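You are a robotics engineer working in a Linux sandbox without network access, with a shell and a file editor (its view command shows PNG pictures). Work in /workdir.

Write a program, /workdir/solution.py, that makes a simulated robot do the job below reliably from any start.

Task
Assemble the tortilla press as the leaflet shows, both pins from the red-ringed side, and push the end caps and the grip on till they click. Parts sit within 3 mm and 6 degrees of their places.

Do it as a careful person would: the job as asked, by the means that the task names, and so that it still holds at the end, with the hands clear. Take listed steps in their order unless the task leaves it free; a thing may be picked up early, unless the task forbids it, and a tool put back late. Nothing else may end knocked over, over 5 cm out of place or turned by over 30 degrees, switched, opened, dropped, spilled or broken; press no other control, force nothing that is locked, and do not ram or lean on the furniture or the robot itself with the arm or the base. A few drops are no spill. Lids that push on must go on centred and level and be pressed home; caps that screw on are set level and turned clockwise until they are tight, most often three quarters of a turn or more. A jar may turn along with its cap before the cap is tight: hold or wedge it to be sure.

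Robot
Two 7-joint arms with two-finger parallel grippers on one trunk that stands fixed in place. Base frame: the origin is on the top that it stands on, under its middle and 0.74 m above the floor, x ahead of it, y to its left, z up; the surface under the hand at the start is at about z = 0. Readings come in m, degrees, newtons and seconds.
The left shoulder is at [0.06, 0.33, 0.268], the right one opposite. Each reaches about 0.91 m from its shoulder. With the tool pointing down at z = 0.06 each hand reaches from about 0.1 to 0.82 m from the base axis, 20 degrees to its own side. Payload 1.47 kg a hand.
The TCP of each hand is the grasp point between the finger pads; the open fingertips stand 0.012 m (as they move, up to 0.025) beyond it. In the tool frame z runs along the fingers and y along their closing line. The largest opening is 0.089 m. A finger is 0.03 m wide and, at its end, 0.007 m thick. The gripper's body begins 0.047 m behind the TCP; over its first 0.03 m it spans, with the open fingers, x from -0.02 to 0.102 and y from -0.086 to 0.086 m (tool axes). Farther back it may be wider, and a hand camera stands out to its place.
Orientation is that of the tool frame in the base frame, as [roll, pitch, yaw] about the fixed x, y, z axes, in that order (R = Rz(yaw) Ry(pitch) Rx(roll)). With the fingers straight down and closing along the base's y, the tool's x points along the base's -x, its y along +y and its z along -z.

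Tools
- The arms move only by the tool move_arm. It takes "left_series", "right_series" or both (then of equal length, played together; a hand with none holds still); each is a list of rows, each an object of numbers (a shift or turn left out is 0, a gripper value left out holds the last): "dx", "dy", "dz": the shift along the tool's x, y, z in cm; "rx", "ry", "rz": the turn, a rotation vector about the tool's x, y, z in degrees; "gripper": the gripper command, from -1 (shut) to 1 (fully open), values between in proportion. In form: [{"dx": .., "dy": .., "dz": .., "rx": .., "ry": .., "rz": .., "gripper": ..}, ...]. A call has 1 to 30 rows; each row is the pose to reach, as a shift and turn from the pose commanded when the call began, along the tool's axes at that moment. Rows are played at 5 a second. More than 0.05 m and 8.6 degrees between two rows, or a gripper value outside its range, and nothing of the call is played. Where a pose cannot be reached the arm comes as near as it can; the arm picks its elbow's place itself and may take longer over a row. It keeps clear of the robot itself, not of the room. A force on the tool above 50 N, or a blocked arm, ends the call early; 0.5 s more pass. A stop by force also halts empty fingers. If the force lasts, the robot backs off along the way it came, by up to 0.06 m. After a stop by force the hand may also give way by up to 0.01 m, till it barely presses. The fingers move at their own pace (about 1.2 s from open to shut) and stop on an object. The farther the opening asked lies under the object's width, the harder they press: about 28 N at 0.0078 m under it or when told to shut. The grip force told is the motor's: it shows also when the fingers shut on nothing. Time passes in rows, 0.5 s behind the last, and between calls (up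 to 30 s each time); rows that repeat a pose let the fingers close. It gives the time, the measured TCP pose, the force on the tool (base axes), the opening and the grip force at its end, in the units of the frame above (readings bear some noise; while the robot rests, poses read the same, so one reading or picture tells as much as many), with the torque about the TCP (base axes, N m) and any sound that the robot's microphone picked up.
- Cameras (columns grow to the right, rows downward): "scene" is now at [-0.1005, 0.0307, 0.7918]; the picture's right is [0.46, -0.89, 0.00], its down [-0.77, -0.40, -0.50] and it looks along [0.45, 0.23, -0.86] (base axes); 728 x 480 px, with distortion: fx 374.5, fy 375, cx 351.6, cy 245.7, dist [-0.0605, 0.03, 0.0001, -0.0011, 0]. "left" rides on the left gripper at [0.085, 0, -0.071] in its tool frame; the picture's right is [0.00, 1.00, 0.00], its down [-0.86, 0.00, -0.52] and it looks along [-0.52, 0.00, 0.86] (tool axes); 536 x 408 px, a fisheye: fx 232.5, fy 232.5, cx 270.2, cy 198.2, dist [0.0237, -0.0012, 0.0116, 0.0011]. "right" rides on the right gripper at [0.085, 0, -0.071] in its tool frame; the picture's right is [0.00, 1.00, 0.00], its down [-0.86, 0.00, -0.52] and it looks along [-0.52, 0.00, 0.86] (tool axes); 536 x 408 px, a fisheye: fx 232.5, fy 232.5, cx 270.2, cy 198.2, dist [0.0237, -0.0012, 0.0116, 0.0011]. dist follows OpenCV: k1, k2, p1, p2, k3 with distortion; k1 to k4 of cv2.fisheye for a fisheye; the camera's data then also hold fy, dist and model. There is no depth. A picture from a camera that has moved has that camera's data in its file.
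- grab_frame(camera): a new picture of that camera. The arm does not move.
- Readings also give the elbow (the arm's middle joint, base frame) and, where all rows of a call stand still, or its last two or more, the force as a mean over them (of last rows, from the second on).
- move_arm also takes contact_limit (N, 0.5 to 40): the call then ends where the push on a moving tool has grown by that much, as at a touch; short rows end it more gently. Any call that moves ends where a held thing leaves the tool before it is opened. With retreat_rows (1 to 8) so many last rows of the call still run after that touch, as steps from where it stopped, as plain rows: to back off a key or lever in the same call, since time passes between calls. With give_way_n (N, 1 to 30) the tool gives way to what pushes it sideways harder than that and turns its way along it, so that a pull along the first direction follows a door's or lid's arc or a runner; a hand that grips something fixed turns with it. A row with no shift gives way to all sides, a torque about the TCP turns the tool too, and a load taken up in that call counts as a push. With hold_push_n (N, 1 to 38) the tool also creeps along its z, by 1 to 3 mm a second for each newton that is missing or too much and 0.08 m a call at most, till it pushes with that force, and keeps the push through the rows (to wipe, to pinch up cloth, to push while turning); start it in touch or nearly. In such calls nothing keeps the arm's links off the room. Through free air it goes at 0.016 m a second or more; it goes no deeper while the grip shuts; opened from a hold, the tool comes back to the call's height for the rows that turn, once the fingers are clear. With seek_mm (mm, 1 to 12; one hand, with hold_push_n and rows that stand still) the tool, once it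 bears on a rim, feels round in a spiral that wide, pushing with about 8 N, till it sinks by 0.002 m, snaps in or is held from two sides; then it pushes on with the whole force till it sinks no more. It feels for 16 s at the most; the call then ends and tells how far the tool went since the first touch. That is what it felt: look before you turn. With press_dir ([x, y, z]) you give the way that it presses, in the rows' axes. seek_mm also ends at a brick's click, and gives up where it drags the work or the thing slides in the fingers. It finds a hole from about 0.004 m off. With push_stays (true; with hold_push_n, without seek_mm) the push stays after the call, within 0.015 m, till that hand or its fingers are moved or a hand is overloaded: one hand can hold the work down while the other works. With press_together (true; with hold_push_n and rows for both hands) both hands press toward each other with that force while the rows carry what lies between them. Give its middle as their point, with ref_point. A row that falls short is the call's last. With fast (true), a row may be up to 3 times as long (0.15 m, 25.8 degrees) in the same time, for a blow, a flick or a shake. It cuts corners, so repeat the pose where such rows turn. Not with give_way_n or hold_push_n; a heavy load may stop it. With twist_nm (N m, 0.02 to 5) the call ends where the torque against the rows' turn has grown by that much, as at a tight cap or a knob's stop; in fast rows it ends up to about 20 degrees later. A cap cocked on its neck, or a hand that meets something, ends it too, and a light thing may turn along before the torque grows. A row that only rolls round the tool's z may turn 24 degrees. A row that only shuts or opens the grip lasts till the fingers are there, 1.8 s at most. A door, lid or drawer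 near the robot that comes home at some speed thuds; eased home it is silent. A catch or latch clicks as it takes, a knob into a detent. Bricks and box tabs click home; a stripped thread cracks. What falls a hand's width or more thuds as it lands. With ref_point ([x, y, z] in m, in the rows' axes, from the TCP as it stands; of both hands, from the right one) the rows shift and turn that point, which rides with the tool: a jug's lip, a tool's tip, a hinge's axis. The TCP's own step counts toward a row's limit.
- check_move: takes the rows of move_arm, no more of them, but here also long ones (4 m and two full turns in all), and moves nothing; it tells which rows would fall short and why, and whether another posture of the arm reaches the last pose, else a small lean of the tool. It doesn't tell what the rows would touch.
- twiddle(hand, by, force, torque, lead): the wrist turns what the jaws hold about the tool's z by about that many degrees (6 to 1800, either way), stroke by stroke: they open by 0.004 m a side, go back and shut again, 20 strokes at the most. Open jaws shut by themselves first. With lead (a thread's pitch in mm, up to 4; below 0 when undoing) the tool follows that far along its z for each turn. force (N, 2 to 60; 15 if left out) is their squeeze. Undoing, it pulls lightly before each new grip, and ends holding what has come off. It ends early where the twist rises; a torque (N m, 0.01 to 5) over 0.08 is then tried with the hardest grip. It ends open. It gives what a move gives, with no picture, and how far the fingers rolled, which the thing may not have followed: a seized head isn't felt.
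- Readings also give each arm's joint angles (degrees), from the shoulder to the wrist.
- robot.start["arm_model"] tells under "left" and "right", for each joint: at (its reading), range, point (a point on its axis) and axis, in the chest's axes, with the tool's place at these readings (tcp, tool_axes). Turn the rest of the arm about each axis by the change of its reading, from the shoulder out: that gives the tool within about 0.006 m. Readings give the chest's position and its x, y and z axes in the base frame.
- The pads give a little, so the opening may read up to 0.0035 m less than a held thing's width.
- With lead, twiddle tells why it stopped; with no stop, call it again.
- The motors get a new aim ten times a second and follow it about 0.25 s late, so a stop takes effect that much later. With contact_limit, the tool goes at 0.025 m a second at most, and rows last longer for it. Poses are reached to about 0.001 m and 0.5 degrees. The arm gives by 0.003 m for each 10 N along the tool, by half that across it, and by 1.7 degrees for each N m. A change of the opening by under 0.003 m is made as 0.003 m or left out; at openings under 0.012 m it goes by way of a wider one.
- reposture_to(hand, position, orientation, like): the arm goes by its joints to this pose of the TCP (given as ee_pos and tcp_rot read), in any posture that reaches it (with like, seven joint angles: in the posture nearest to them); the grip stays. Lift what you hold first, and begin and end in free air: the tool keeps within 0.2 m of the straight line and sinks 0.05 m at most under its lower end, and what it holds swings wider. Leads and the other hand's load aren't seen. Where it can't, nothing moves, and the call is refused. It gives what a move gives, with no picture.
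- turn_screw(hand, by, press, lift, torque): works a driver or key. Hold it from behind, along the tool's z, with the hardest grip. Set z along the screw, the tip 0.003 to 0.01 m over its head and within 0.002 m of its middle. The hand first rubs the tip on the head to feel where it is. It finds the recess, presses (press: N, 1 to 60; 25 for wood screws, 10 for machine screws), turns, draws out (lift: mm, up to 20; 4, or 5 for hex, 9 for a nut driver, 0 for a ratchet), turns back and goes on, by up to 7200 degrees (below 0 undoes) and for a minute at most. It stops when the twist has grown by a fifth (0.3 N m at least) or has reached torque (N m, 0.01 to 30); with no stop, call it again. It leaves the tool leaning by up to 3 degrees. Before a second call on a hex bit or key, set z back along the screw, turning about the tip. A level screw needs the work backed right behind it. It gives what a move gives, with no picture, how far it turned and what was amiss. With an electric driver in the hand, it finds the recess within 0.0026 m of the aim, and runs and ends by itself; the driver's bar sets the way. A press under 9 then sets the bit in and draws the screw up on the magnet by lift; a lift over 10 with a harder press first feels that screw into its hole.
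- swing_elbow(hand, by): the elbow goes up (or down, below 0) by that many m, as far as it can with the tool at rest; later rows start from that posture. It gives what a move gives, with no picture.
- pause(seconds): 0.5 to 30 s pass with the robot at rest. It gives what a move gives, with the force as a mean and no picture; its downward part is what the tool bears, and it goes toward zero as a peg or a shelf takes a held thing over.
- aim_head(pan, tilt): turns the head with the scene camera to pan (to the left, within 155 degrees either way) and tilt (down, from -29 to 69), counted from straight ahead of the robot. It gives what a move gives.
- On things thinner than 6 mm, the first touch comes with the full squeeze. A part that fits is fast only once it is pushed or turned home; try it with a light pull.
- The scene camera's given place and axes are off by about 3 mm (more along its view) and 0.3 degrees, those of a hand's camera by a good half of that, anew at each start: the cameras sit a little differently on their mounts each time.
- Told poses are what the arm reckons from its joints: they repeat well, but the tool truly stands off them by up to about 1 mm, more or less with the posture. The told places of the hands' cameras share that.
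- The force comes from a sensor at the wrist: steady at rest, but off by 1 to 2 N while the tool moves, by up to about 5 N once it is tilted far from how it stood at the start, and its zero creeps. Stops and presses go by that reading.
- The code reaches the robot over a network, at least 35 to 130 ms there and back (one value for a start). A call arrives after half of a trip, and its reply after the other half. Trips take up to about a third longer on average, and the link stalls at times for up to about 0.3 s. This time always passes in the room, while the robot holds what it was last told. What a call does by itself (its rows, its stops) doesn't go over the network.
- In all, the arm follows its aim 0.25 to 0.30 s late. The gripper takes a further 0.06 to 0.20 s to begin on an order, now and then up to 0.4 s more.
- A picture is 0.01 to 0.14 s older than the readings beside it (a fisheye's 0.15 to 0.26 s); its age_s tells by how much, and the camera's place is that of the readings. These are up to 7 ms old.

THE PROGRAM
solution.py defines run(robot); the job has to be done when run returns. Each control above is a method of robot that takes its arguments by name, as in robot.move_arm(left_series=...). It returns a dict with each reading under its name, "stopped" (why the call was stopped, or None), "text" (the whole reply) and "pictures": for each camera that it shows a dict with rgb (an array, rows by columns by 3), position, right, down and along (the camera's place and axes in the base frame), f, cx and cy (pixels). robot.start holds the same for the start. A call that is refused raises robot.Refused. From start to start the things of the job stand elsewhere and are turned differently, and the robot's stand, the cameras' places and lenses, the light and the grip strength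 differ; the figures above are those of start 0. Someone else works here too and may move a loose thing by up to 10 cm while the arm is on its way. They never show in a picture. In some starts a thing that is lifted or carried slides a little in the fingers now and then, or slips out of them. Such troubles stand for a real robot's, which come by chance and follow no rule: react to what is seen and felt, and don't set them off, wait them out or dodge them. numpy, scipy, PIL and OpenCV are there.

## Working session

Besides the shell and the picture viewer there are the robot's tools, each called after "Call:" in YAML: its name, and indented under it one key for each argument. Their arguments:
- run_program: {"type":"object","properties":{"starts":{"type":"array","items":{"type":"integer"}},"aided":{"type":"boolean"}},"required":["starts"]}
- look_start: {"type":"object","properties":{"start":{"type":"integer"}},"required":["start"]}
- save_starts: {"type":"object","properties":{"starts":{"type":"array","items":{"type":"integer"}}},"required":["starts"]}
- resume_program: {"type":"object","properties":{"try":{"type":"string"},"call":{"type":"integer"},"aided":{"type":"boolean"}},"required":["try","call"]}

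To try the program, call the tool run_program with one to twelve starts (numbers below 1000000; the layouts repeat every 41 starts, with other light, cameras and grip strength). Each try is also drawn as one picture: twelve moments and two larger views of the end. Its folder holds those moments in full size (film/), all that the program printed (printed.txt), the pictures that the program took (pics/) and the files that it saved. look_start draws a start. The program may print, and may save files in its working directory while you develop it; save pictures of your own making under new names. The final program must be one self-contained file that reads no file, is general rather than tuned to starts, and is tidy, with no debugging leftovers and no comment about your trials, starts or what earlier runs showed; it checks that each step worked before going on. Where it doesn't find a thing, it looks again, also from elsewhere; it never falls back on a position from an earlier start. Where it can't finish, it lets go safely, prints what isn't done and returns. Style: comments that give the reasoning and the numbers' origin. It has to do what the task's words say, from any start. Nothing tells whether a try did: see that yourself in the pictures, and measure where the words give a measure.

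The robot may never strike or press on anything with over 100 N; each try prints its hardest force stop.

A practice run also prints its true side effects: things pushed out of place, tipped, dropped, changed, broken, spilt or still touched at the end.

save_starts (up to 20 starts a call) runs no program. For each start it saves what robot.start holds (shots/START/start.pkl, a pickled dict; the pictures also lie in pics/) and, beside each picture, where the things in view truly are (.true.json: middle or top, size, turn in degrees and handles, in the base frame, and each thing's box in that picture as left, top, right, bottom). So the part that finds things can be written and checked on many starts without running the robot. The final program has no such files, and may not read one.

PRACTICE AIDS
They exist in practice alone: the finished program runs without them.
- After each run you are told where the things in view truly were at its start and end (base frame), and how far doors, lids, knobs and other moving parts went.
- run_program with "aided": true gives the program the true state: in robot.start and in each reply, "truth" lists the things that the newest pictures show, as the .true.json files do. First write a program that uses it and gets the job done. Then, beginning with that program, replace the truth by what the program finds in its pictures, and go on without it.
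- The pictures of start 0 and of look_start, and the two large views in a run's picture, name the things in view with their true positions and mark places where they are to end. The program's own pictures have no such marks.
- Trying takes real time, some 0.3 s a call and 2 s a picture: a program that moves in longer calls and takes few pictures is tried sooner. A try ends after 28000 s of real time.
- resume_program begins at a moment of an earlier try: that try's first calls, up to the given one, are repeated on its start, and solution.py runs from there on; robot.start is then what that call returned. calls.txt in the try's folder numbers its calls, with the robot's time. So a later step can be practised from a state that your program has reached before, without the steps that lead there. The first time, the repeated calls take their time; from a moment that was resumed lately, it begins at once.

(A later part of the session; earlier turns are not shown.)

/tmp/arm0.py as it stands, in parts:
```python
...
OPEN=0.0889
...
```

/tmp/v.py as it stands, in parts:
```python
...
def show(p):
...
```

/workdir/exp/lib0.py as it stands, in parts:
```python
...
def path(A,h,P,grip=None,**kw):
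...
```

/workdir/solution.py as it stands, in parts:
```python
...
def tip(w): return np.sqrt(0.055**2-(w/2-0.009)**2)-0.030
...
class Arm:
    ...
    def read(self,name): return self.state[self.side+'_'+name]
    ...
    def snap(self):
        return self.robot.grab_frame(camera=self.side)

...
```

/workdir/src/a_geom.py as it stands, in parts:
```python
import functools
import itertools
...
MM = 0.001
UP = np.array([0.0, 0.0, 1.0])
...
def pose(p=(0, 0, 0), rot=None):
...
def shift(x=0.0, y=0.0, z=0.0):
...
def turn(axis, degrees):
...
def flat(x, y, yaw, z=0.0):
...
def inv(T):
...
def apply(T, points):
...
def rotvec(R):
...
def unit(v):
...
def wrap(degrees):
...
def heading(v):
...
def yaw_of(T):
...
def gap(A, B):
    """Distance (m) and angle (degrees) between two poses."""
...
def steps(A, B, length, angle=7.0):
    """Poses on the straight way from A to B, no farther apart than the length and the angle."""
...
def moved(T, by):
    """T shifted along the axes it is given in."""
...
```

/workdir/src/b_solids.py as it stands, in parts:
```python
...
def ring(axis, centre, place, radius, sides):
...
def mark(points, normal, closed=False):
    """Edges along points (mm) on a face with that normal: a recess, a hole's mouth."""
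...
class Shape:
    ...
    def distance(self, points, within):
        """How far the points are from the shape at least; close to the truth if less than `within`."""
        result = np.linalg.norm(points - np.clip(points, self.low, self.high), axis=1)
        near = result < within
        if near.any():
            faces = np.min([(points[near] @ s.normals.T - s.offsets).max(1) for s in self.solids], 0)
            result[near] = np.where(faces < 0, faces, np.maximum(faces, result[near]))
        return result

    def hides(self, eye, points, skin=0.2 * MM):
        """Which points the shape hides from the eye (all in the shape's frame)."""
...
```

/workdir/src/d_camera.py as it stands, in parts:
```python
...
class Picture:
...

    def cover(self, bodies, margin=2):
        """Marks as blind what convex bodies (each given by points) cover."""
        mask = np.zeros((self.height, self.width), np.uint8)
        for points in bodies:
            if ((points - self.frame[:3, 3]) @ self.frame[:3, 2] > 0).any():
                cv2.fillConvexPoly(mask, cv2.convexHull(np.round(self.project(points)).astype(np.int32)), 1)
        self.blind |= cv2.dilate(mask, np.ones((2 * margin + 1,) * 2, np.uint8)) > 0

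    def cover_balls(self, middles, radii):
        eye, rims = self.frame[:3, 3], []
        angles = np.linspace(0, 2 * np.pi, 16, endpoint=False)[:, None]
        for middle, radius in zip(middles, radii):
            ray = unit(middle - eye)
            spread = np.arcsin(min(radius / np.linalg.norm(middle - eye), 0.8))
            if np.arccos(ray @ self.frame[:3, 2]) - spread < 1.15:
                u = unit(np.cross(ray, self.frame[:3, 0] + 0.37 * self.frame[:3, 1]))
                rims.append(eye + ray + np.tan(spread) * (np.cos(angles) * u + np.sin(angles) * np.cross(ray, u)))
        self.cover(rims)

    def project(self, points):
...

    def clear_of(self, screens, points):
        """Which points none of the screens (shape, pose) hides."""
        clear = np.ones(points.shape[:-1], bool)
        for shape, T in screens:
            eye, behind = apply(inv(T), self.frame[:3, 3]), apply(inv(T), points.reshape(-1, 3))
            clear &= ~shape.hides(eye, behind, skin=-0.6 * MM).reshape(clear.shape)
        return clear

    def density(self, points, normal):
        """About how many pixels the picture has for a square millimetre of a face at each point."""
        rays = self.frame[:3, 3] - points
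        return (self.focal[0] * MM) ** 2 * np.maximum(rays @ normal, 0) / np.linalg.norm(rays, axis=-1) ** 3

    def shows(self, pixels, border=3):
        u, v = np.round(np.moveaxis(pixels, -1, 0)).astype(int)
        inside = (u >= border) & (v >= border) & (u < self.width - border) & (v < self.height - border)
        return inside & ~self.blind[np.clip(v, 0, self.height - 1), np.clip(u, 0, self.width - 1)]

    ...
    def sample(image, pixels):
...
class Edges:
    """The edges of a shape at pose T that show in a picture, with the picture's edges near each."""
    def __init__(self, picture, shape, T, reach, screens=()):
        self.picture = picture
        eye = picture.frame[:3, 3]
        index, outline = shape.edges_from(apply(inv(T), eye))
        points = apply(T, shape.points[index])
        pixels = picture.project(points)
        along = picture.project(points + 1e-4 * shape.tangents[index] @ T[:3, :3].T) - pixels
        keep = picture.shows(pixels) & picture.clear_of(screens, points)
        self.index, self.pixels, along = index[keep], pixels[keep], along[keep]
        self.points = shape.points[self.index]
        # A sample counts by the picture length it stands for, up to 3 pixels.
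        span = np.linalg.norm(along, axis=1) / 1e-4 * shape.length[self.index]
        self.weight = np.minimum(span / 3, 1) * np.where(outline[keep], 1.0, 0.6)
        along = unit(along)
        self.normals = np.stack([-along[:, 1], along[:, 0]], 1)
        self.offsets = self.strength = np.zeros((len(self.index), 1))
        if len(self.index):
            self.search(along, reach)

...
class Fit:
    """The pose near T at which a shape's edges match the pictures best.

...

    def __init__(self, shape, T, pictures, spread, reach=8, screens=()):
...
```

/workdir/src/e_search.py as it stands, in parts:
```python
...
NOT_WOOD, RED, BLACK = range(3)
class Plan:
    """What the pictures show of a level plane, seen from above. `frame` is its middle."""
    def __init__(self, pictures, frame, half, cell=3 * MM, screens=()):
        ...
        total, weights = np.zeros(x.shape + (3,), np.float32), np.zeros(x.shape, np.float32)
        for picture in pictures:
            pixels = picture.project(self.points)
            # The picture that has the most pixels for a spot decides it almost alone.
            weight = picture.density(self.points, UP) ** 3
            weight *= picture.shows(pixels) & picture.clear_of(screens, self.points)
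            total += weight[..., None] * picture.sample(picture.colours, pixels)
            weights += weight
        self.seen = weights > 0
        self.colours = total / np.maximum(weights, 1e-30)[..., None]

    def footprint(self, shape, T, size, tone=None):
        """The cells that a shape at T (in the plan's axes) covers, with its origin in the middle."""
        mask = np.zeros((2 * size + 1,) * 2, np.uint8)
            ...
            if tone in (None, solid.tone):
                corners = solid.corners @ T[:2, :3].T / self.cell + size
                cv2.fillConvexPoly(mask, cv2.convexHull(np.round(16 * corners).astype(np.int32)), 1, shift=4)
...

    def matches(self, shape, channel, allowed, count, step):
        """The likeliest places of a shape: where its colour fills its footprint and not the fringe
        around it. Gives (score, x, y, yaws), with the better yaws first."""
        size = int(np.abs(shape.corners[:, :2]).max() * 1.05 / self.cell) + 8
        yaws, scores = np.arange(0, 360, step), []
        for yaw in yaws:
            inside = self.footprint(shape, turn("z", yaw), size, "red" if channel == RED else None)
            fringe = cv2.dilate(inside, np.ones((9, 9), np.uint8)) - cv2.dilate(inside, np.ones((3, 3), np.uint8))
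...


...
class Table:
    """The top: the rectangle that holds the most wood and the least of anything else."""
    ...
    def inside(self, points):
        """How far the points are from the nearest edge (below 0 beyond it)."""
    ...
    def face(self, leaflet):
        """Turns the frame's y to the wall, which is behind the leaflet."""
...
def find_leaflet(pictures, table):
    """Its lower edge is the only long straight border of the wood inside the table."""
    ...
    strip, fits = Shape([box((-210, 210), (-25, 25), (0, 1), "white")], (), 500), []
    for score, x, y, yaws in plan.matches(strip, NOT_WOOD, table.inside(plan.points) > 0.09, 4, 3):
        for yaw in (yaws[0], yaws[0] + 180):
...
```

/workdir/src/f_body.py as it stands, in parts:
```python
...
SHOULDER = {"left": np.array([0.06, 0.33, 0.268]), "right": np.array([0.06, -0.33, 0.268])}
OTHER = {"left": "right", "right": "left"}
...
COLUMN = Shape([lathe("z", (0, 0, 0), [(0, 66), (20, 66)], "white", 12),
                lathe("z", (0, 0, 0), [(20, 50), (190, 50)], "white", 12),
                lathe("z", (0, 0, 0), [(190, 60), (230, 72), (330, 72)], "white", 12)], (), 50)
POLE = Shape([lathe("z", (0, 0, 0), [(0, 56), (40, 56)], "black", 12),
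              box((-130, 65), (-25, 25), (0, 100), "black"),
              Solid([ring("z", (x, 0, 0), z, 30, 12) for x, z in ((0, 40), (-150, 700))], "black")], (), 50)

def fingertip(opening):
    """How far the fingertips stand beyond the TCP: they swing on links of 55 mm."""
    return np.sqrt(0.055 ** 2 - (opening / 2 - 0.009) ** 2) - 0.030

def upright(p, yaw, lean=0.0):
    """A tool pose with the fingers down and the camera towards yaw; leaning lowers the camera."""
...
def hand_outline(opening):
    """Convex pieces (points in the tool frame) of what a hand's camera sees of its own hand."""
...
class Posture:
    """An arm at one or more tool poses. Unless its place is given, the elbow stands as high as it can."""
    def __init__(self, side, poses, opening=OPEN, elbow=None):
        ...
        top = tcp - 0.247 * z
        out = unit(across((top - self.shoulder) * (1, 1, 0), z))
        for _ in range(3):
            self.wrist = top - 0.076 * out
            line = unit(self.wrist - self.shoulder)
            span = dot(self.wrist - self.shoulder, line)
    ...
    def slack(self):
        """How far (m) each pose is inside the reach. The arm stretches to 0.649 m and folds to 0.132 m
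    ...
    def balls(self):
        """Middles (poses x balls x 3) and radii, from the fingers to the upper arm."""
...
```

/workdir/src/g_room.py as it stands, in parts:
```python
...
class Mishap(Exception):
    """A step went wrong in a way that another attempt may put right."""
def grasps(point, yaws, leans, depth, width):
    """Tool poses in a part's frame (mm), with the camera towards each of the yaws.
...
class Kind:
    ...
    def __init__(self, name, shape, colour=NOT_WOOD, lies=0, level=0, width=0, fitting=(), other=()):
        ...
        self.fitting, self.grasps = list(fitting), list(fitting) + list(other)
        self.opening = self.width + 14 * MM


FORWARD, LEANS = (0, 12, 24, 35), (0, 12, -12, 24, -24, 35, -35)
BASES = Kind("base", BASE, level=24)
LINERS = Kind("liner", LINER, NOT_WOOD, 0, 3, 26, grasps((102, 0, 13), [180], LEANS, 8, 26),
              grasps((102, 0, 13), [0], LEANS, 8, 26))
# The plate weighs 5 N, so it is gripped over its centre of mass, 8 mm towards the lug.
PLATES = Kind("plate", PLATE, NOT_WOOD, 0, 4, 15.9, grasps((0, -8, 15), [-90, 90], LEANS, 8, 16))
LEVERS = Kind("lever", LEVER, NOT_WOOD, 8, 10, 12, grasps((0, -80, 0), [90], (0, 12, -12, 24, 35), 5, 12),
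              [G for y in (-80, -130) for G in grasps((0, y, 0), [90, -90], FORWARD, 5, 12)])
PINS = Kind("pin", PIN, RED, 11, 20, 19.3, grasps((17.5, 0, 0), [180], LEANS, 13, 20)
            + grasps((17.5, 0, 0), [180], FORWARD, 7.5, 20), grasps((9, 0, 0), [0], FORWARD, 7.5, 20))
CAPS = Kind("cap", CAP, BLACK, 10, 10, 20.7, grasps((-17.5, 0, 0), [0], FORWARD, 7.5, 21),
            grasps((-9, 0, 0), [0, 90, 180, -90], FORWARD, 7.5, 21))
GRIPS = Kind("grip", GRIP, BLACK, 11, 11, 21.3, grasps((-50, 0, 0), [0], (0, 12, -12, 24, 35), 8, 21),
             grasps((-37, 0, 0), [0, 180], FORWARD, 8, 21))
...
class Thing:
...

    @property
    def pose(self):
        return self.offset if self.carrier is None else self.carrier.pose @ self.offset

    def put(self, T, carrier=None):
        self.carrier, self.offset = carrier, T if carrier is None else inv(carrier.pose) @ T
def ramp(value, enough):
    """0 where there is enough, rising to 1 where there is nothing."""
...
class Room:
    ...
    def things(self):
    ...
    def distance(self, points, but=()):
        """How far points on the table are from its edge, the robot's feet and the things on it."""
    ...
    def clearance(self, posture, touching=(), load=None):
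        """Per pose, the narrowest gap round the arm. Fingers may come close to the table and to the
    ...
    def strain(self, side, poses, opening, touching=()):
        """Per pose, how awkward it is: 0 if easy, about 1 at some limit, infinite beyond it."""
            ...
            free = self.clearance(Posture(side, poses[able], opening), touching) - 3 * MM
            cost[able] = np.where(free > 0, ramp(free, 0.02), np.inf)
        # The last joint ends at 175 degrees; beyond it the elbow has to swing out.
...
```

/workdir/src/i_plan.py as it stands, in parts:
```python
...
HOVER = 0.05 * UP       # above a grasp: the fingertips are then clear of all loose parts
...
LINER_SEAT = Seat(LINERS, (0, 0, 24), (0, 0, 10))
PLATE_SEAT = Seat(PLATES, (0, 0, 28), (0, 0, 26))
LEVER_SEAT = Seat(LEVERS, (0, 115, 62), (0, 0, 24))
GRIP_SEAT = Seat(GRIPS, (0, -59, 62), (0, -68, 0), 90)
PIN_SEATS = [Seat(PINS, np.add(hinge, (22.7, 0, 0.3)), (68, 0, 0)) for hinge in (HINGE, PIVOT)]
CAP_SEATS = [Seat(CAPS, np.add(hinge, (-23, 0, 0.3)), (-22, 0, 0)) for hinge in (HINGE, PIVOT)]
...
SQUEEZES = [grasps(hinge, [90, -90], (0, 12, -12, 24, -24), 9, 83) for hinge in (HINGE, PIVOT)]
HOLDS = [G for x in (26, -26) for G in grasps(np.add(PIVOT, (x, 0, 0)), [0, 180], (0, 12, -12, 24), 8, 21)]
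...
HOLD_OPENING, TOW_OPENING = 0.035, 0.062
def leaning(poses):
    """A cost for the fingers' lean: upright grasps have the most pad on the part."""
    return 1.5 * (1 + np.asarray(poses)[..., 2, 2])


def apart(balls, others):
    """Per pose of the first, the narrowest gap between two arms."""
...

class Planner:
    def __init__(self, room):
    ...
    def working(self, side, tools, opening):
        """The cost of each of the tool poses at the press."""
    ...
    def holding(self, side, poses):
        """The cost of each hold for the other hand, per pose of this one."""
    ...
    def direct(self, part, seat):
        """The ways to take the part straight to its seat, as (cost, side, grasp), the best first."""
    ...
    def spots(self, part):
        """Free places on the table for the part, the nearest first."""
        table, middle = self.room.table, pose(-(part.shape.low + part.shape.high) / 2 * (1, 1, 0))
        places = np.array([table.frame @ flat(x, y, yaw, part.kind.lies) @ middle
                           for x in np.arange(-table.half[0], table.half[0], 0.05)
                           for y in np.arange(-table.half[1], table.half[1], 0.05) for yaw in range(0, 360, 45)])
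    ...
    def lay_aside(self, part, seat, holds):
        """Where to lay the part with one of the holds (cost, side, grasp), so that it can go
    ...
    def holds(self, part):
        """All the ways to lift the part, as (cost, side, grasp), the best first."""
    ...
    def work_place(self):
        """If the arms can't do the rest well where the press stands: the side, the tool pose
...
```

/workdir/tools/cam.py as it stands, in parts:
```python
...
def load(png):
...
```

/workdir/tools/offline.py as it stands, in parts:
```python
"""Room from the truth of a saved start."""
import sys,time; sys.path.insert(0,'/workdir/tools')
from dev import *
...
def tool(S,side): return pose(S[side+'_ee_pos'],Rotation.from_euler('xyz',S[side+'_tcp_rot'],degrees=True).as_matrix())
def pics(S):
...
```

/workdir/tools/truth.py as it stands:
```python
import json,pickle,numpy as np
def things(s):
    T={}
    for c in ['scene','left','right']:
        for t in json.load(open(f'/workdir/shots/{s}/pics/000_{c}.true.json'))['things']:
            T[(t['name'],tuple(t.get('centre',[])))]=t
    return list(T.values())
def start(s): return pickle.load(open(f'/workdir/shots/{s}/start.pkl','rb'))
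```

```bash
cd /workdir; export OMP_NUM_THREADS=1 OPENBLAS_NUM_THREADS=1
cat >> tools/offline.py <<'E'
import os
def true_room(s,rng=None):
    S=truth.start(s); room=Room(); tt=truth.things(s)
    f=f'/tmp/table{s}.pkl'
    if not os.path.exists(f):
        t=Table(pics(S)); pickle.dump((t.frame,t.half),open(f,'wb'))
    room.table=Table.__new__(Table); room.table.frame,room.table.half=pickle.load(open(f,'rb'))
    get=lambda n:[t for t in tt if t['name']==n]
    P=lambda t,z=0,dy=0:flat(*t['centre'][:2],t['yaw']+dy,z)
    flip=lambda:180*int(rng.integers(2)) if rng is not None else 0
    room.leaflet.put(P(get('leaflet')[0])); room.table.face(room.leaflet.pose)
    room.base.put(P(get('tortilla press base')[0]))
    li,pl,le,gr,p1,p2,c1,c2=room.parts
    li.put(P(get('press liner')[0])@shift(-.0165,0,0)); pl.put(P(get('pressing plate')[0])@shift(0,.02,0))
    le.put(P(get('press lever')[0],.008,flip())@shift(0,.113,0)); gr.put(P(get('lever grip')[0],.011,90+flip())@shift(.0375,0,0))
    r=get('pin rest')[0]; room.rest.put(P(r)@shift(.028,0,0))
    for p,t in zip((p1,p2),get('press pin')): p.put(flat(*t['centre'][:2],r['yaw'],.0195)@shift(.0215,0,0))
    for p,t in zip((c1,c2),get('end cap')): p.put(P(t,.01,flip())@shift(.009,0,0))
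    return room
E
cat > /tmp/t3.py <<'E'
import sys; sys.path.insert(0,'/workdir/tools')
from offline import *
def lean(G): return int(round(np.degrees(np.arccos(-G[2,2]))))
def do(room,pl,part,seat):
    w=pl.direct(part,seat); h=pl.holds(part); txt=''
    if not w or w[0][0]>2.5:
        r=pl.lay_aside(part,seat,h[:6]) if h else None
        if r and (not w or r[0]+1<w[0][0]):
            txt=f'T{r[1][0]}{lean(r[2])}>'; part.put(r[3]); w=pl.direct(part,seat)
    txt=f'{part.name}:'+txt+(f'{w[0][1][0]}{lean(w[0][2])}({w[0][0]:.1f})' if w else 'FAIL'+('seat' if h else 'pick'))
    part.put(room.base.pose@seat.pose,room.base); return txt
for s in map(int,sys.argv[1:]):
    t=time.time()
    try: room=true_room(s,np.random.default_rng(s))
    except IndexError: print(s,'missing truth'); continue
    if any(p.offset is None for p in room.parts): print(s,'missing truth'); continue
    pl=Planner(room); li,pa,le,gr,p1,p2,c1,c2=room.parts
    out=[do(room,pl,li,LINER_SEAT),do(room,pl,pa,PLATE_SEAT)]
    B=room.base.pose; way=pl.work_place()
    if way:
        room.base.put(way[2][-1]); out.append(f'TOW{way[0][0]} {np.round((room.base.pose-B)[:2,3]*100)} {wrap(yaw_of(room.base.pose)-yaw_of(B)):.0f}')
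    for part,seat in((p1,PIN_SEATS[0]),(c1,CAP_SEATS[0]),(le,LEVER_SEAT),(p2,PIN_SEATS[1]),(c2,CAP_SEATS[1]),(gr,GRIP_SEAT)): out.append(do(room,pl,part,seat))
    out.append('sq %.1f %.1f'%tuple(min(pl.working(side,q,OPEN).min() for side in SHOULDER) for q in SQUEEZES))
    print(s,B[:2,3].round(2),' '.join(out),f'{time.time()-t:.0f}s',flush=True)
E
(timeout 560 python3 /tmp/t3.py $(seq 0 2 40) > /tmp/o1.txt 2>&1 &) ; timeout 560 python3 /tmp/t3.py $(seq 1 2 40) > /tmp/o2.txt 2>&1; sleep 5; cat /tmp/o1.txt /tmp/o2.txt | sort -n
```

```text
                                                                        ~~~~~~~~~~~~^^^^^^^^^^^^
            ~~~~~~~~~~~~^^^^^^^^^^^^^^^^^^^^^^^^^^^^^^^^^^^^^^^^^^
           ^^^^^^^^^^^^^^^
           ^^^^^^^^^^^^^^^
           ~~~~~~~~~~~~~~^^^^^^^^^^^^^^^^^^^^^^^^^^^^^^^^^^^^^^^^^^^^^^^
           ~~~~~~~~~~~~~~^^^^^^^^^^^^^^^^^^^^^^^^^^^^^^^^^^^^^^^^^^^^^^^
           ~~~~~~~~~~~~~~^^^^^^^^^^^^^^^^^^^^^^^^^^^^^^^^^^^^^^^^^^^^^^^^^^^^^^^
           ~~~~~~~~~~~~~~^^^^^^^^^^^^^^^^^^^^^^^^^^^^^^^^^^^^^^^^^^^^^^^^^^^^^^^
           ~~~~~~~~~~~~~~~~^^^^^^^^^^^^^^^^^^^^^^^^^^^^^^^^^^^^^^^^^^^^^^^^^
         ~~^^^^^^^^^^^^^^^^^^^^^^^
         ~~^^^^^^^^^^^^^^^^^^^^^^^
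    away = shape.distance(apply(inv(T), middles[:, balls]), radii[balls] + 0.03) - radii[balls]
    away = shape.distance(apply(inv(T), middles[:, balls]), radii[balls] + 0.03) - radii[balls]
    cost = self.room.strain(side, poses, seat.kind.opening, self.room.press).max(0)
    costs = self.picking(side, part, part.kind.fitting, part.pose)[0] + self.seating(side, seat)
    costs = self.picking(side, part, part.kind.fitting, part.pose)[0] + self.seating(side, seat)
    free = self.clearance(Posture(side, poses[able], opening), touching) - 3 * MM
    free = self.clearance(Posture(side, poses[able], opening), touching) - 3 * MM
    near = result < within
    near = result < within
    out=[do(room,pl,li,LINER_SEAT),do(room,pl,pa,PLATE_SEAT)]
    out=[do(room,pl,li,LINER_SEAT),do(room,pl,pa,PLATE_SEAT)]
    strain = self.room.strain(side, [poses, pose(HOVER) @ poses], part.kind.opening, [part, self.room.rest])
    w=pl.direct(part,seat); h=pl.holds(part); txt=''
    w=pl.direct(part,seat); h=pl.holds(part); txt=''
  File "/tmp/t3.py", line 18, in <module>
  File "/tmp/t3.py", line 18, in <module>
  File "/tmp/t3.py", line 5, in do
  File "/tmp/t3.py", line 5, in do
  File "/workdir/src/b_solids.py", line 86, in distance
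  File "/workdir/src/b_solids.py", line 86, in distance
  File "/workdir/src/g_room.py", line 123, in clearance
  File "/workdir/src/g_room.py", line 123, in clearance
  File "/workdir/src/g_room.py", line 134, in strain
  File "/workdir/src/g_room.py", line 134, in strain
  File "/workdir/src/i_plan.py", line 59, in picking
  File "/workdir/src/i_plan.py", line 65, in seating
  File "/workdir/src/i_plan.py", line 86, in direct
  File "/workdir/src/i_plan.py", line 86, in direct
Traceback (most recent call last):
Traceback (most recent call last):
ValueError: operands could not be broadcast together with shapes (12,3) (36,) 
ValueError: operands could not be broadcast together with shapes (14,3) (36,) 
```

```bash
cd /workdir; export OMP_NUM_THREADS=1 OPENBLAS_NUM_THREADS=1
sed -i 's/np.linalg.norm(points - np.clip(points, self.low, self.high), axis=1)/np.linalg.norm(points - np.clip(points, self.low, self.high), axis=-1)/; s/s.offsets).max(1) for s in self.solids\], 0)/s.offsets).max(1) for s in self.solids], 0)/' src/b_solids.py
(timeout 560 python3 /tmp/t3.py $(seq 0 2 40) > /tmp/o1.txt 2>&1 &) ; timeout 560 python3 /tmp/t3.py $(seq 1 2 40) > /tmp/o2.txt 2>&1; sleep 5; cat /tmp/o1.txt; cat /tmp/o2.txt
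```

```text
0 [0.36 0.25] liner:l0(0.0) plate:l0(0.0) pin:r12(0.3) cap:r12(0.0) lever:l0(0.0) pin:l0(0.0) cap:l0(0.0) grip:Tl0>l24(1.0) sq 0.2 0.0 1s
2 [ 0.38 -0.17] liner:r12(0.0) plate:l0(0.0) pin:r24(0.5) cap:l0(0.9) lever:r0(0.0) pin:r0(0.0) cap:r12(0.0) grip:l0(0.3) sq 0.2 0.0 1s
4 [0.27 0.23] liner:l0(0.0) plate:l12(0.0) TOWr [ 0. -4.] 30 pin:r12(0.3) cap:r0(0.0) lever:l0(0.0) pin:l0(0.0) cap:l12(0.0) grip:l12(0.1) sq 0.2 0.0 5s
6 missing truth
8 [ 0.4  -0.16] liner:r24(0.1) plate:l0(0.0) pin:r12(0.3) cap:r24(0.3) lever:r0(0.0) pin:r0(0.0) cap:r0(0.0) grip:r0(0.1) sq 0.2 0.0 1s
10 [0.32 0.25] liner:l0(0.0) plate:l0(0.0) pin:r12(0.3) cap:r0(1.1) lever:l0(0.0) pin:l0(0.0) cap:l0(0.0) grip:FAILseat sq 0.2 0.0 3s
12 missing truth
14 [ 0.32 -0.27] liner:r0(0.0) plate:l0(0.0) TOWr [ 4. 16.] 0 pin:r12(0.3) cap:r0(1.3) lever:l0(0.0) pin:r0(0.0) cap:r0(0.0) grip:r0(0.1) sq 0.2 0.0 4s
16 [0.38 0.04] liner:l0(0.0) plate:l0(0.0) pin:r12(0.3) cap:l12(1.1) lever:l0(0.1) pin:r0(0.0) cap:l0(0.0) grip:l0(0.9) sq 0.2 0.0 0s
18 [0.3  0.26] liner:l0(0.0) plate:l0(0.0) TOWr [  0. -12.] 30 pin:r12(0.3) cap:l12(0.1) lever:l0(0.1) pin:l0(0.0) cap:r12(0.0) grip:l12(0.0) sq 0.2 0.0 6s
20 missing truth
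22 [ 0.44 -0.16] liner:r0(0.0) plate:l0(0.0) pin:r12(0.3) cap:r12(0.0) lever:r12(0.0) pin:r0(0.1) cap:r12(0.1) grip:r0(0.1) sq 0.2 0.0 1s
24 [0.3  0.25] liner:l0(0.0) plate:l0(0.0) pin:r12(0.3) cap:r24(0.5) lever:l0(0.0) pin:r0(0.0) cap:l0(0.0) grip:FAILseat sq 0.2 0.0 5s
26 [0.28 0.24] liner:l0(0.0) plate:l12(0.0) TOWr [ 4. -8.] 15 pin:r12(0.3) cap:r0(0.0) lever:l0(0.0) pin:l12(0.1) cap:l0(0.0) grip:l12(0.0) sq 0.2 0.0 4s
28 [ 0.36 -0.15] liner:r0(0.0) plate:l0(0.0) pin:r0(0.3) cap:r12(0.1) lever:r0(0.0) pin:r0(0.0) cap:r12(0.0) grip:r12(0.5) sq 0.2 0.0 1s
30 missing truth
32 [ 0.38 -0.16] liner:r0(0.0) plate:l0(0.0) pin:r12(0.3) cap:r0(0.9) lever:l0(0.0) pin:r0(0.0) cap:Tr24>r0(0.0) grip:l0(0.2) sq 0.2 0.0 1s
34 [ 0.39 -0.16] liner:r0(0.0) plate:l0(0.0) pin:r12(0.3) cap:r24(1.3) lever:l0(0.0) pin:r0(0.0) cap:r0(0.0) grip:l0(0.3) sq 0.2 0.0 0s
36 [ 0.38 -0.28] liner:r0(0.0) plate:r0(0.0) pin:r35(0.4) cap:Tr24>l0(0.0) lever:r0(0.0) pin:r0(0.0) cap:r0(0.0) grip:l0(0.5) sq 0.2 0.0 1s
38 [0.34 0.25] liner:l0(0.0) plate:l0(0.0) pin:r12(0.3) cap:Tl12>r12(0.2) lever:l12(0.1) pin:r0(0.0) cap:l12(0.1) grip:l24(1.1) sq 0.2 0.0 1s
40 [ 0.33 -0.06] liner:l0(0.0) plate:l0(0.0) pin:r12(0.3) cap:l0(0.0) lever:r12(0.1) pin:r0(0.0) cap:Tr24>r0(0.0) grip:l0(0.8) sq 0.2 0.0 1s
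1 [ 0.4  -0.13] liner:r0(0.0) plate:l0(0.0) pin:r12(0.2) cap:r0(0.0) lever:r0(0.0) pin:r0(0.0) cap:r12(0.0) grip:r12(0.4) sq 0.2 0.0 0s
3 [ 0.31 -0.26] liner:r12(0.1) plate:l0(0.0) TOWl [ 0. 12.] -30 pin:r12(0.7) cap:r0(1.1) lever:l0(0.0) pin:r0(0.0) cap:r0(0.0) grip:r12(0.1) sq 0.2 0.0 11s
5 [ 0.38 -0.25] liner:r0(0.0) plate:l0(0.0) pin:r35(0.4) cap:Tr12>r0(0.1) lever:r0(0.0) pin:r0(0.0) cap:r0(0.0) grip:l0(0.6) sq 0.2 0.0 1s
7 [0.3  0.24] liner:l0(0.0) plate:l12(0.0) pin:r12(0.3) cap:Tl24>r24(0.7) lever:l0(0.0) pin:l0(0.0) cap:r12(0.0) grip:FAILseat sq 0.2 0.0 4s
9 missing truth
11 [0.28 0.25] liner:l0(0.0) plate:l0(0.4) TOWr [  0. -12.] 15 pin:r12(0.3) cap:r0(0.0) lever:l12(0.0) pin:l0(0.0) cap:l24(0.3) grip:l12(0.1) sq 0.2 0.0 7s
13 [0.26 0.24] liner:l0(0.0) plate:l12(0.0) TOWr [ 0. -4.] 30 pin:r12(0.3) cap:r0(0.0) lever:l0(0.0) pin:r0(0.0) cap:l0(0.3) grip:l12(0.2) sq 0.2 0.0 7s
15 [ 0.39 -0.15] liner:r12(0.1) plate:l0(0.0) pin:r12(0.3) cap:l12(0.1) lever:r0(0.0) pin:r0(0.0) cap:r0(0.0) grip:l12(0.1) sq 0.2 0.0 0s
17 [ 0.35 -0.14] liner:r0(0.0) plate:l0(0.0) pin:r0(0.4) cap:r12(0.2) lever:r12(0.1) pin:r12(0.0) cap:r0(0.0) grip:r12(0.9) sq 0.2 0.0 0s
19 [0.31 0.24] liner:l0(0.0) plate:l0(0.3) pin:r12(0.3) cap:r0(0.7) lever:l0(0.0) pin:l0(0.0) cap:r24(0.4) grip:FAILseat sq 0.2 0.0 2s
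21 [ 0.37 -0.15] liner:r0(0.0) plate:l0(0.0) pin:r12(0.3) cap:r12(0.0) lever:r0(0.0) pin:r12(0.0) cap:r12(0.1) grip:r12(1.0) sq 0.2 0.0 1s
23 [0.26 0.25] liner:l0(0.0) plate:l12(0.0) TOWr [  4. -12.] 15 pin:r12(0.3) cap:l12(0.8) lever:l0(0.0) pin:l0(0.0) cap:l12(0.0) grip:l12(0.0) sq 0.2 0.0 4s
25 [ 0.39 -0.12] liner:r0(0.0) plate:l0(0.0) pin:r12(0.3) cap:r12(0.4) lever:r12(0.1) pin:r12(0.0) cap:r0(0.0) grip:r12(0.4) sq 0.2 0.0 0s
27 [0.37 0.12] liner:l0(0.0) plate:l0(0.0) pin:l12(0.3) cap:l0(0.3) lever:l0(0.0) pin:l12(0.0) cap:l12(0.0) grip:l12(0.4) sq 0.2 0.0 0s
29 [ 0.39 -0.16] liner:r24(0.1) plate:l0(0.0) pin:r12(0.3) cap:r0(0.0) lever:l0(0.0) pin:r0(0.0) cap:r0(0.0) grip:r0(0.1) sq 0.2 0.0 0s
31 [ 0.34 -0.26] liner:r12(0.0) plate:l0(0.0) TOWr [-4. 20.] 0 pin:r12(0.3) cap:r0(0.0) lever:l0(0.0) pin:r12(0.0) cap:r0(0.0) grip:r12(0.1) sq 0.2 0.0 9s
33 [0.29 0.26] liner:l0(0.0) plate:l35(0.7) pin:r0(0.3) cap:Tl24>r24(0.3) lever:l0(0.0) pin:l0(0.0) cap:r24(0.3) grip:FAILseat sq 0.2 0.0 3s
35 missing truth
37 [ 0.4  -0.16] liner:r12(0.0) plate:l0(0.0) pin:r12(0.3) cap:r24(0.3) lever:l0(0.0) pin:r0(0.0) cap:Tr24>r0(0.0) grip:l12(0.1) sq 0.2 0.0 1s
39 [0.32 0.26] liner:l0(0.0) plate:l0(0.0) pin:r12(0.3) cap:r0(0.5) lever:l0(0.0) pin:l0(0.0) cap:r24(0.3) grip:l24(1.9) sq 0.2 0.0 1s
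```

```bash
cd /workdir; export OMP_NUM_THREADS=1 OPENBLAS_NUM_THREADS=1
cat > /tmp/t4.py <<'E'
import sys; sys.path.insert(0,'/workdir/tools')
from offline import *
room=true_room(22); pl=Planner(room); li,pa,le,gr,p1,p2,c1,c2=room.parts
def why(side,T,opening,touch):
    P=Posture(side,T,opening); m,r=P.balls(); out=[]
    for t in room.standing:
        d=t.shape.distance(apply(inv(t.pose),m[0]),1)-r
        if t in touch: d[:FINGER_BALLS]=9
        out.append((round(d.min()*1000),t.name,int(d.argmin())))
    return sorted(out)[:2]
for G in PINS.fitting: print('pinpick',round(np.degrees(np.arcsin(-G[0,2]))),why('right',p1.pose@G,PINS.opening,[p1,room.rest]))
for part,seat in((li,LINER_SEAT),(pa,PLATE_SEAT),(p1,PIN_SEATS[0]),(c1,CAP_SEATS[0]),(le,LEVER_SEAT),(p2,PIN_SEATS[1]),(c2,CAP_SEATS[1]),(gr,GRIP_SEAT)):
    for G in part.kind.fitting:
        Ts=seat.way(room.base.pose)@G
        w=min(why('right',T,part.kind.opening,room.press)[0] for T in Ts)
        if w[0]<23: print(part.name,round(np.degrees(np.arccos(-G[2,2]))),w)
    part.put(room.base.pose@seat.pose,room.base)
for G in SQUEEZES[0]+SQUEEZES[1]: print('sq',round(np.degrees(np.arccos(-G[2,2]))),why('right',room.base.pose@G,OPEN,room.press)[0],end='; ')
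E
python3 /tmp/t4.py
```

```text
pinpick 0 [(7, 'pin', 22), (45, 'pin', 26)]
pinpick -12 [(9, 'pin', 22), (41, 'pin', 30)]
pinpick 12 [(9, 'pin', 22), (48, 'pin', 26)]
pinpick -24 [(9, 'pin', 22), (27, 'pin', 30)]
pinpick 24 [(13, 'pin', 22), (52, 'pin', 26)]
pinpick -35 [(7, 'pin', 22), (12, 'pin', 30)]
pinpick 35 [(16, 'pin', 22), (54, 'pin', 26)]
pinpick 0 [(11, 'pin', 22), (50, 'pin', 26)]
pinpick -12 [(13, 'pin', 22), (47, 'pin', 30)]
pinpick -24 [(13, 'pin', 22), (33, 'pin', 30)]
pinpick -35 [(12, 'pin', 22), (18, 'pin', 30)]
liner 35 (16, 'base', 30)
plate 24 (20, 'base', 30)
plate 35 (1, 'base', 30)
plate 12 (21, 'base', 30)
plate 24 (-1, 'base', 30)
plate 35 (-18, 'base', 30)
pin 24 (10, 'base', 30)
pin 35 (-11, 'plate', 30)
pin 24 (15, 'plate', 30)
pin 35 (-5, 'base', 30)
cap 24 (16, 'base', 30)
cap 35 (0, 'pin', 30)
lever 35 (10, 'leaflet', 30)
pin 0 (16, 'leaflet', 22)
pin 12 (17, 'leaflet', 22)
pin 12 (17, 'leaflet', 22)
pin 24 (10, 'base', 30)
pin 24 (17, 'leaflet', 22)
pin 35 (-10, 'base', 30)
pin 35 (16, 'leaflet', 22)
pin 0 (18, 'leaflet', 22)
pin 12 (19, 'leaflet', 22)
pin 24 (16, 'base', 30)
pin 35 (-5, 'base', 30)
cap 0 (18, 'leaflet', 23)
cap 12 (19, 'leaflet', 23)
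cap 24 (16, 'base', 30)
cap 35 (0, 'pin', 30)
grip 24 (18, 'lever', 30)
grip 35 (-2, 'lever', 30)
sq 0 (14, 'grip', 26); sq 12 (2, 'lever', 30); sq 12 (15, 'grip', 26); sq 24 (-17, 'lever', 30); sq 24 (17, 'grip', 26); sq 0 (14, 'grip', 26); sq 12 (15, 'grip', 26); sq 12 (15, 'grip', 26); sq 24 (16, 'grip', 26); sq 24 (12, 'grip', 26); sq 0 (-10, 'leaflet', 30); sq 12 (-30, 'leaflet', 30); sq 12 (15, 'leaflet', 30); sq 24 (-47, 'leaflet', 30); sq 24 (36, 'lever', 26); sq 0 (37, 'base', 26); sq 12 (25, 'lever', 30); sq 12 (37, 'leaflet', 26); sq 24 (6, 'lever', 30); sq 24 (14, 'leaflet', 33); 
```

```bash
cd /workdir; export OMP_NUM_THREADS=1 OPENBLAS_NUM_THREADS=1
python3 - <<'E'
s=open('src/g_room.py').read()
s=s.replace("grasps((-50, 0, 0), [0], (0, 12, -12, 24, 35), 8, 21)","grasps((-50, 0, 0), [0], (0, 12, -12, 24), 8, 21)")
s=s.replace("ramp(free, 0.02)","ramp(free, 0.014)")
s=s.replace('''        self.opening = self.width + 14 * MM
''','''        self.opening = self.width + 14 * MM
        # The middle of what shows in its colour, about which it is turned in a search.
        shown = np.vstack([s.corners for s in shape.solids if colour != RED or s.tone == "red"])
        self.middle = (shown.min(0) + shown.max(0)) / 2 * (1, 1, 0)

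    def lying(self, x, y, yaw):
        return flat(x, y, yaw, self.lies) @ pose(-self.middle)
''')
s=s.replace('''    def put(self, T, carrier=None):''','''    @property
    def middle(self):
        return apply(self.pose, self.kind.middle)

    def put(self, T, carrier=None):''')
open('src/g_room.py','w').write(s)
s=open('src/i_plan.py').read()
s=s.replace("return 1.5 * (1 + np","return 4 * (1 + np")
s=s.replace('''        table, middle = self.room.table, pose(-(part.shape.low + part.shape.high) / 2 * (1, 1, 0))
        places = np.array([table.frame @ flat(x, y, yaw, part.kind.lies) @ middle
''','''        table = self.room.table
        places = np.array([table.frame @ part.kind.lying(x, y, yaw)
''')
a=s.index('def apart('); b=s.index('class Planner')
ap=s[a:b]; s=s[:a]+s[b:]
s=s.replace("[part, self.room.rest])","\n                                  [part, self.room.rest] + (self.room.press if part.carrier else []))".replace("\n                                  ","\n                                  ",1))
s=s.replace("part.kind.opening, \n","part.kind.opening,\n")
open('src/i_plan.py','w').write(s)
s=open('src/f_body.py').read()
s+='\n\n'+ap.rstrip()+'\n'
s=s.replace('''

def fingertip(''','''
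# A hand's camera in its tool frame, and the outline of the wide open fingers as it sees them (mm).
CAMERA = pose((0.085, 0, -0.0703), turn("y", -31.164)[:3, :3] @ turn("z", 90)[:3, :3])
FINGER_EDGES = Shape([], [edge for s in (1, -1) for ends in (
    [(-15, 44.75, -20), (-15, 44.8, 9)], [(-12, 44.7, 11.5), (11, 44.7, 11.5)], [(15, 47, 11.23), (15, 50.2, 11.23)],
    [(15, 52.2, 3), (15, 52.2, 10)], [(15, 53.3, -19), (15, 52.6, -3)])
    for edge in mark(np.multiply(ends, (1, s, 1)) - CAMERA[:3, 3] / MM, (1, 0, -1))], 1.0)


def fingertip(''',1)
open('src/f_body.py','w').write(s)

s=open('src/d_camera.py').read()
old=s[s.index('    def cover(self'):s.index('    def cover_balls')]
new='''    def covered(self, bodies, margin=2):
        """The blind pixels, and those that convex bodies (each given by points) cover."""
        mask = np.zeros((self.height, self.width), np.uint8)
        for points in bodies:
            if ((points - self.frame[:3, 3]) @ self.frame[:3, 2] > 0).any():
                cv2.fillConvexPoly(mask, cv2.convexHull(np.round(self.project(points)).astype(np.int32)), 1)
        return self.blind | (cv2.dilate(mask, np.ones((2 * margin + 1,) * 2, np.uint8)) > 0)

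    def cover(self, bodies):
        self.blind = self.covered(bodies)

'''
s=s.replace(old,new)
s=s.replace('''    def shows(self, pixels, border=3):
''','''    def shows(self, pixels, blind=None, border=3):
        blind = self.blind if blind is None else blind
''').replace("return inside & ~self.blind[np.clip","return inside & ~blind[np.clip")
old=s[s.index('    def clear_of'):s.index('    def density')]
s=s.replace(old,'')
s=s.replace('''        keep = picture.shows(pixels) & picture.clear_of(screens, points)
''','''        keep = picture.shows(pixels)
        for other, place in screens:
            keep &= ~other.hides(apply(inv(place), eye), apply(inv(place), points), skin=-0.6 * MM)
''')
open('src/d_camera.py','w').write(s)

s=open('src/e_search.py').read()
s=s.replace('''        for picture in pictures:
            pixels = picture.project(self.points)''','''        bodies = [apply(T, solid.corners) for shape, T in screens for solid in shape.solids]
        for picture in pictures:
            pixels = picture.project(self.points)''')
s=s.replace('''            weight = picture.density(self.points, UP) ** 3
            weight *= picture.shows(pixels) & picture.clear_of(screens, self.points)
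''','''            weight = picture.density(self.points, UP) ** 3 * picture.shows(pixels, picture.covered(bodies))
''')
s=s.replace("corners = solid.corners @ T[:2, :3].T / self.cell + size","corners = apply(T, solid.corners)[:, :2] / self.cell + size")
s=s.replace("The cells that a shape at T (in the plan's axes) covers, with its origin in the middle.","The cells that a shape at T covers, in a square round the plan's origin.")
s=s.replace("def matches(self, shape, channel, allowed, count, step):","def matches(self, shape, middle, channel, allowed, count, step):")
s=s.replace("The likeliest places of a shape: where","The likeliest places of a shape's middle: where")
s=s.replace("size = int(np.abs(shape.corners[:, :2]).max() * 1.05 / self.cell) + 8","size = int(np.linalg.norm(shape.corners - middle, axis=1).max() / self.cell) + 6")
s=s.replace('''self.footprint(shape, turn("z", yaw), size, "red" if channel == RED else None)''','''self.footprint(shape, turn("z", yaw) @ pose(-middle), size, "red" if channel == RED else None)''')
s=s.replace("plan.matches(strip, NOT_WOOD,","plan.matches(strip, 0 * UP, NOT_WOOD,")
open('src/e_search.py','w').write(s)
E
cat > src/h_arm.py <<'E'


# ----------------------------------------------------------------------------
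# Moving the arms
# ----------------------------------------------------------------------------

class Link:
    """The robot's calls and its latest readings."""

    def __init__(self, robot):
        self.robot, self.readings = robot, dict(robot.start)

    def call(self, name, **arguments):
        try:
            reply = getattr(self.robot, name)(**arguments)
        except self.robot.Refused as refusal:
            raise Mishap(f"{name} was refused: {refusal}") from None
        self.readings.update(reply)
        return reply


class Arm:
    """One arm. Rows count from the commanded pose, which is carried along in `pose`: readings are
    noisier than the arm's moves, so they only take over where a move didn't end as asked."""

    def __init__(self, link, room, side):
        self.link, self.room, self.side = link, room, side
        self.other = self.load = None
        self.gripping, self.heard = False, ""
        self.pose = self.measured

    def reading(self, name):
        return self.link.readings[f"{self.side}_{name}"]

    @property
    def measured(self):
        return pose(self.reading("ee_pos"), Rotation.from_euler("xyz", self.reading("tcp_rot"), True).as_matrix())

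    @property
    def opening(self):
        return self.reading("opening")

    @property
    def posture(self):
        return Posture(self.side, self.pose, self.opening, self.reading("elbow"))

    def rows(self, poses, opening=None):
        rows = []
        for D in inv(self.pose) @ np.array(poses):
            values = np.r_[100 * D[:3, 3], np.degrees(rotvec(D))].tolist()
            rows.append(dict(zip(("dx", "dy", "dz", "rx", "ry", "rz"), values)))
            if opening is not None:
                rows[-1]["gripper"] = float(np.clip(2 * opening / OPEN - 1, -1, 1))
        return {f"{self.side}_series": rows}

    def follow(self, poses, opening=None, **options):
        """Plays the poses and tells whether the tool got to the last one."""
        self.heard = ""
        for k in range(0, len(poses), 30):
            batch = poses[k:k + 30]
            reply = self.link.call("move_arm", **self.rows(batch, opening), **options)
            self.heard += reply.get("heard") or ""
            # Under load the arm gives by up to 3 mm for each 10 N.
            distance, angle = gap(self.measured, batch[-1])
            arrived = not reply["stopped"] and distance < 0.008 and angle < 3
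            self.pose = batch[-1] if arrived else self.measured
            if self.load and self.opening < self.load.kind.width - 5 * MM:
                part, self.load, self.gripping = self.load, None, False
                part.put(part.kind.lying(*part.middle[:2], yaw_of(part.pose)))
                part.inspected = False
                raise Mishap(f"the {part.name} slipped out of the fingers")
            if not arrived:
                return False
        return True

    def line(self, goal, step=0.02, **options):
        """Straight to the goal. Its repeat lets the arm, which lags, come to rest before a picture."""
        return self.follow(steps(self.pose, goal, step) + [goal], **options)

    def lift(self, height):
        return self.line(moved(self.pose, height * UP))

    def grip(self):
        self.follow([self.pose], 0)
        self.follow([self.pose])
        self.gripping = True
        return self.opening

    def release(self, opening):
        if self.load:
            self.load.put(self.load.pose)
        self.load, self.gripping = None, False
        self.follow([self.pose], opening)

    def polar(self, T, roll):
        """Radius, bearing and height from the arm's foot, and twist, lean and tilt. Moving evenly in these
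        goes round the foot and winds the last joint the way that it can."""
        tilt, lean, yaw = Rotation.from_matrix((T @ turn("x", 180))[:3, :3]).as_euler("xyz", True)
        out = T[:2, 3] - SHOULDER[self.side][:2]
        return np.array([np.hypot(*out), heading(out), T[2, 3], roll + wrap(yaw - heading(out) - roll), lean, tilt])

    def unpolar(self, radius, bearing, z, twist, lean=0, tilt=0):
        return flat(*SHOULDER[self.side][:2], bearing, z) @ upright((radius, 0, 0), twist, lean) @ turn("x", tilt)

    def route(self, goal, opening, avoid):
        """The shortest of some ways to the goal, at several heights and radii, that keeps its distance."""
        a = self.polar(self.pose, self.reading("joint angles")[6] * (1 if self.side == "left" else -1))
        b = self.polar(goal, Posture(self.side, goal).roll[0])
        if abs(a[3] + wrap(b[3] - a[3])) < 188:
            b[3] = a[3] + wrap(b[3] - a[3])
        best, poses = np.inf, None
        for rise, radius in itertools.product((None, 0, 0.04, 0.09, 0.15, 0.22), (None, 0.32, 0.45)):
            ups = [a.copy(), b.copy()]
            for up in ups:
                up[2] = up[2] if rise is None else max(a[2], b[2]) + rise
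                if radius:
                    up[0], up[4] = radius, up[4] if self.load else 0
            way = [self.pose]
            for p, q in zip([a] + ups, ups + [b]):
                d = q - p
                length = np.linalg.norm((d[0], np.radians(d[1]) * max(p[0], q[0]), d[2]))
                count = int(np.ceil(max(length / 0.035, np.linalg.norm((d[1] + d[3], d[4], d[5])) / 7.5)))
                way += [self.unpolar(*(p + d * (k + 1) / count)) for k in range(count)]
            if len(way) < best:
                cost = len(way) + self.risk(way, opening, avoid)
                if cost < best:
                    best, poses = cost, way[1:] + [goal]
        if poses is None:
            raise Mishap(f"the {self.side} arm has no free way")
        return poses

    def risk(self, way, opening, avoid):
        """A way should keep 25 mm off everything and 10 mm inside the reach, except near its ends."""
        posture = Posture(self.side, way, opening)
        free = self.room.clearance(posture, load=self.load)
        if avoid:
            free = np.minimum(free, apart(posture.balls(), self.other.posture.balls()) - 0.02)
        risk, grown = 0, 0.01 * np.arange(len(way))
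        for margin, wanted in ((free, 0.025), (posture.slack(), 0.01)):
            eased = np.minimum(margin[0] + grown, margin[-1] + grown[::-1])
            if (margin < np.minimum(eased - 0.012, 0.002)).any():
                return np.inf
            risk += 3000 * np.max(np.minimum(eased, wanted) - margin)
        return risk

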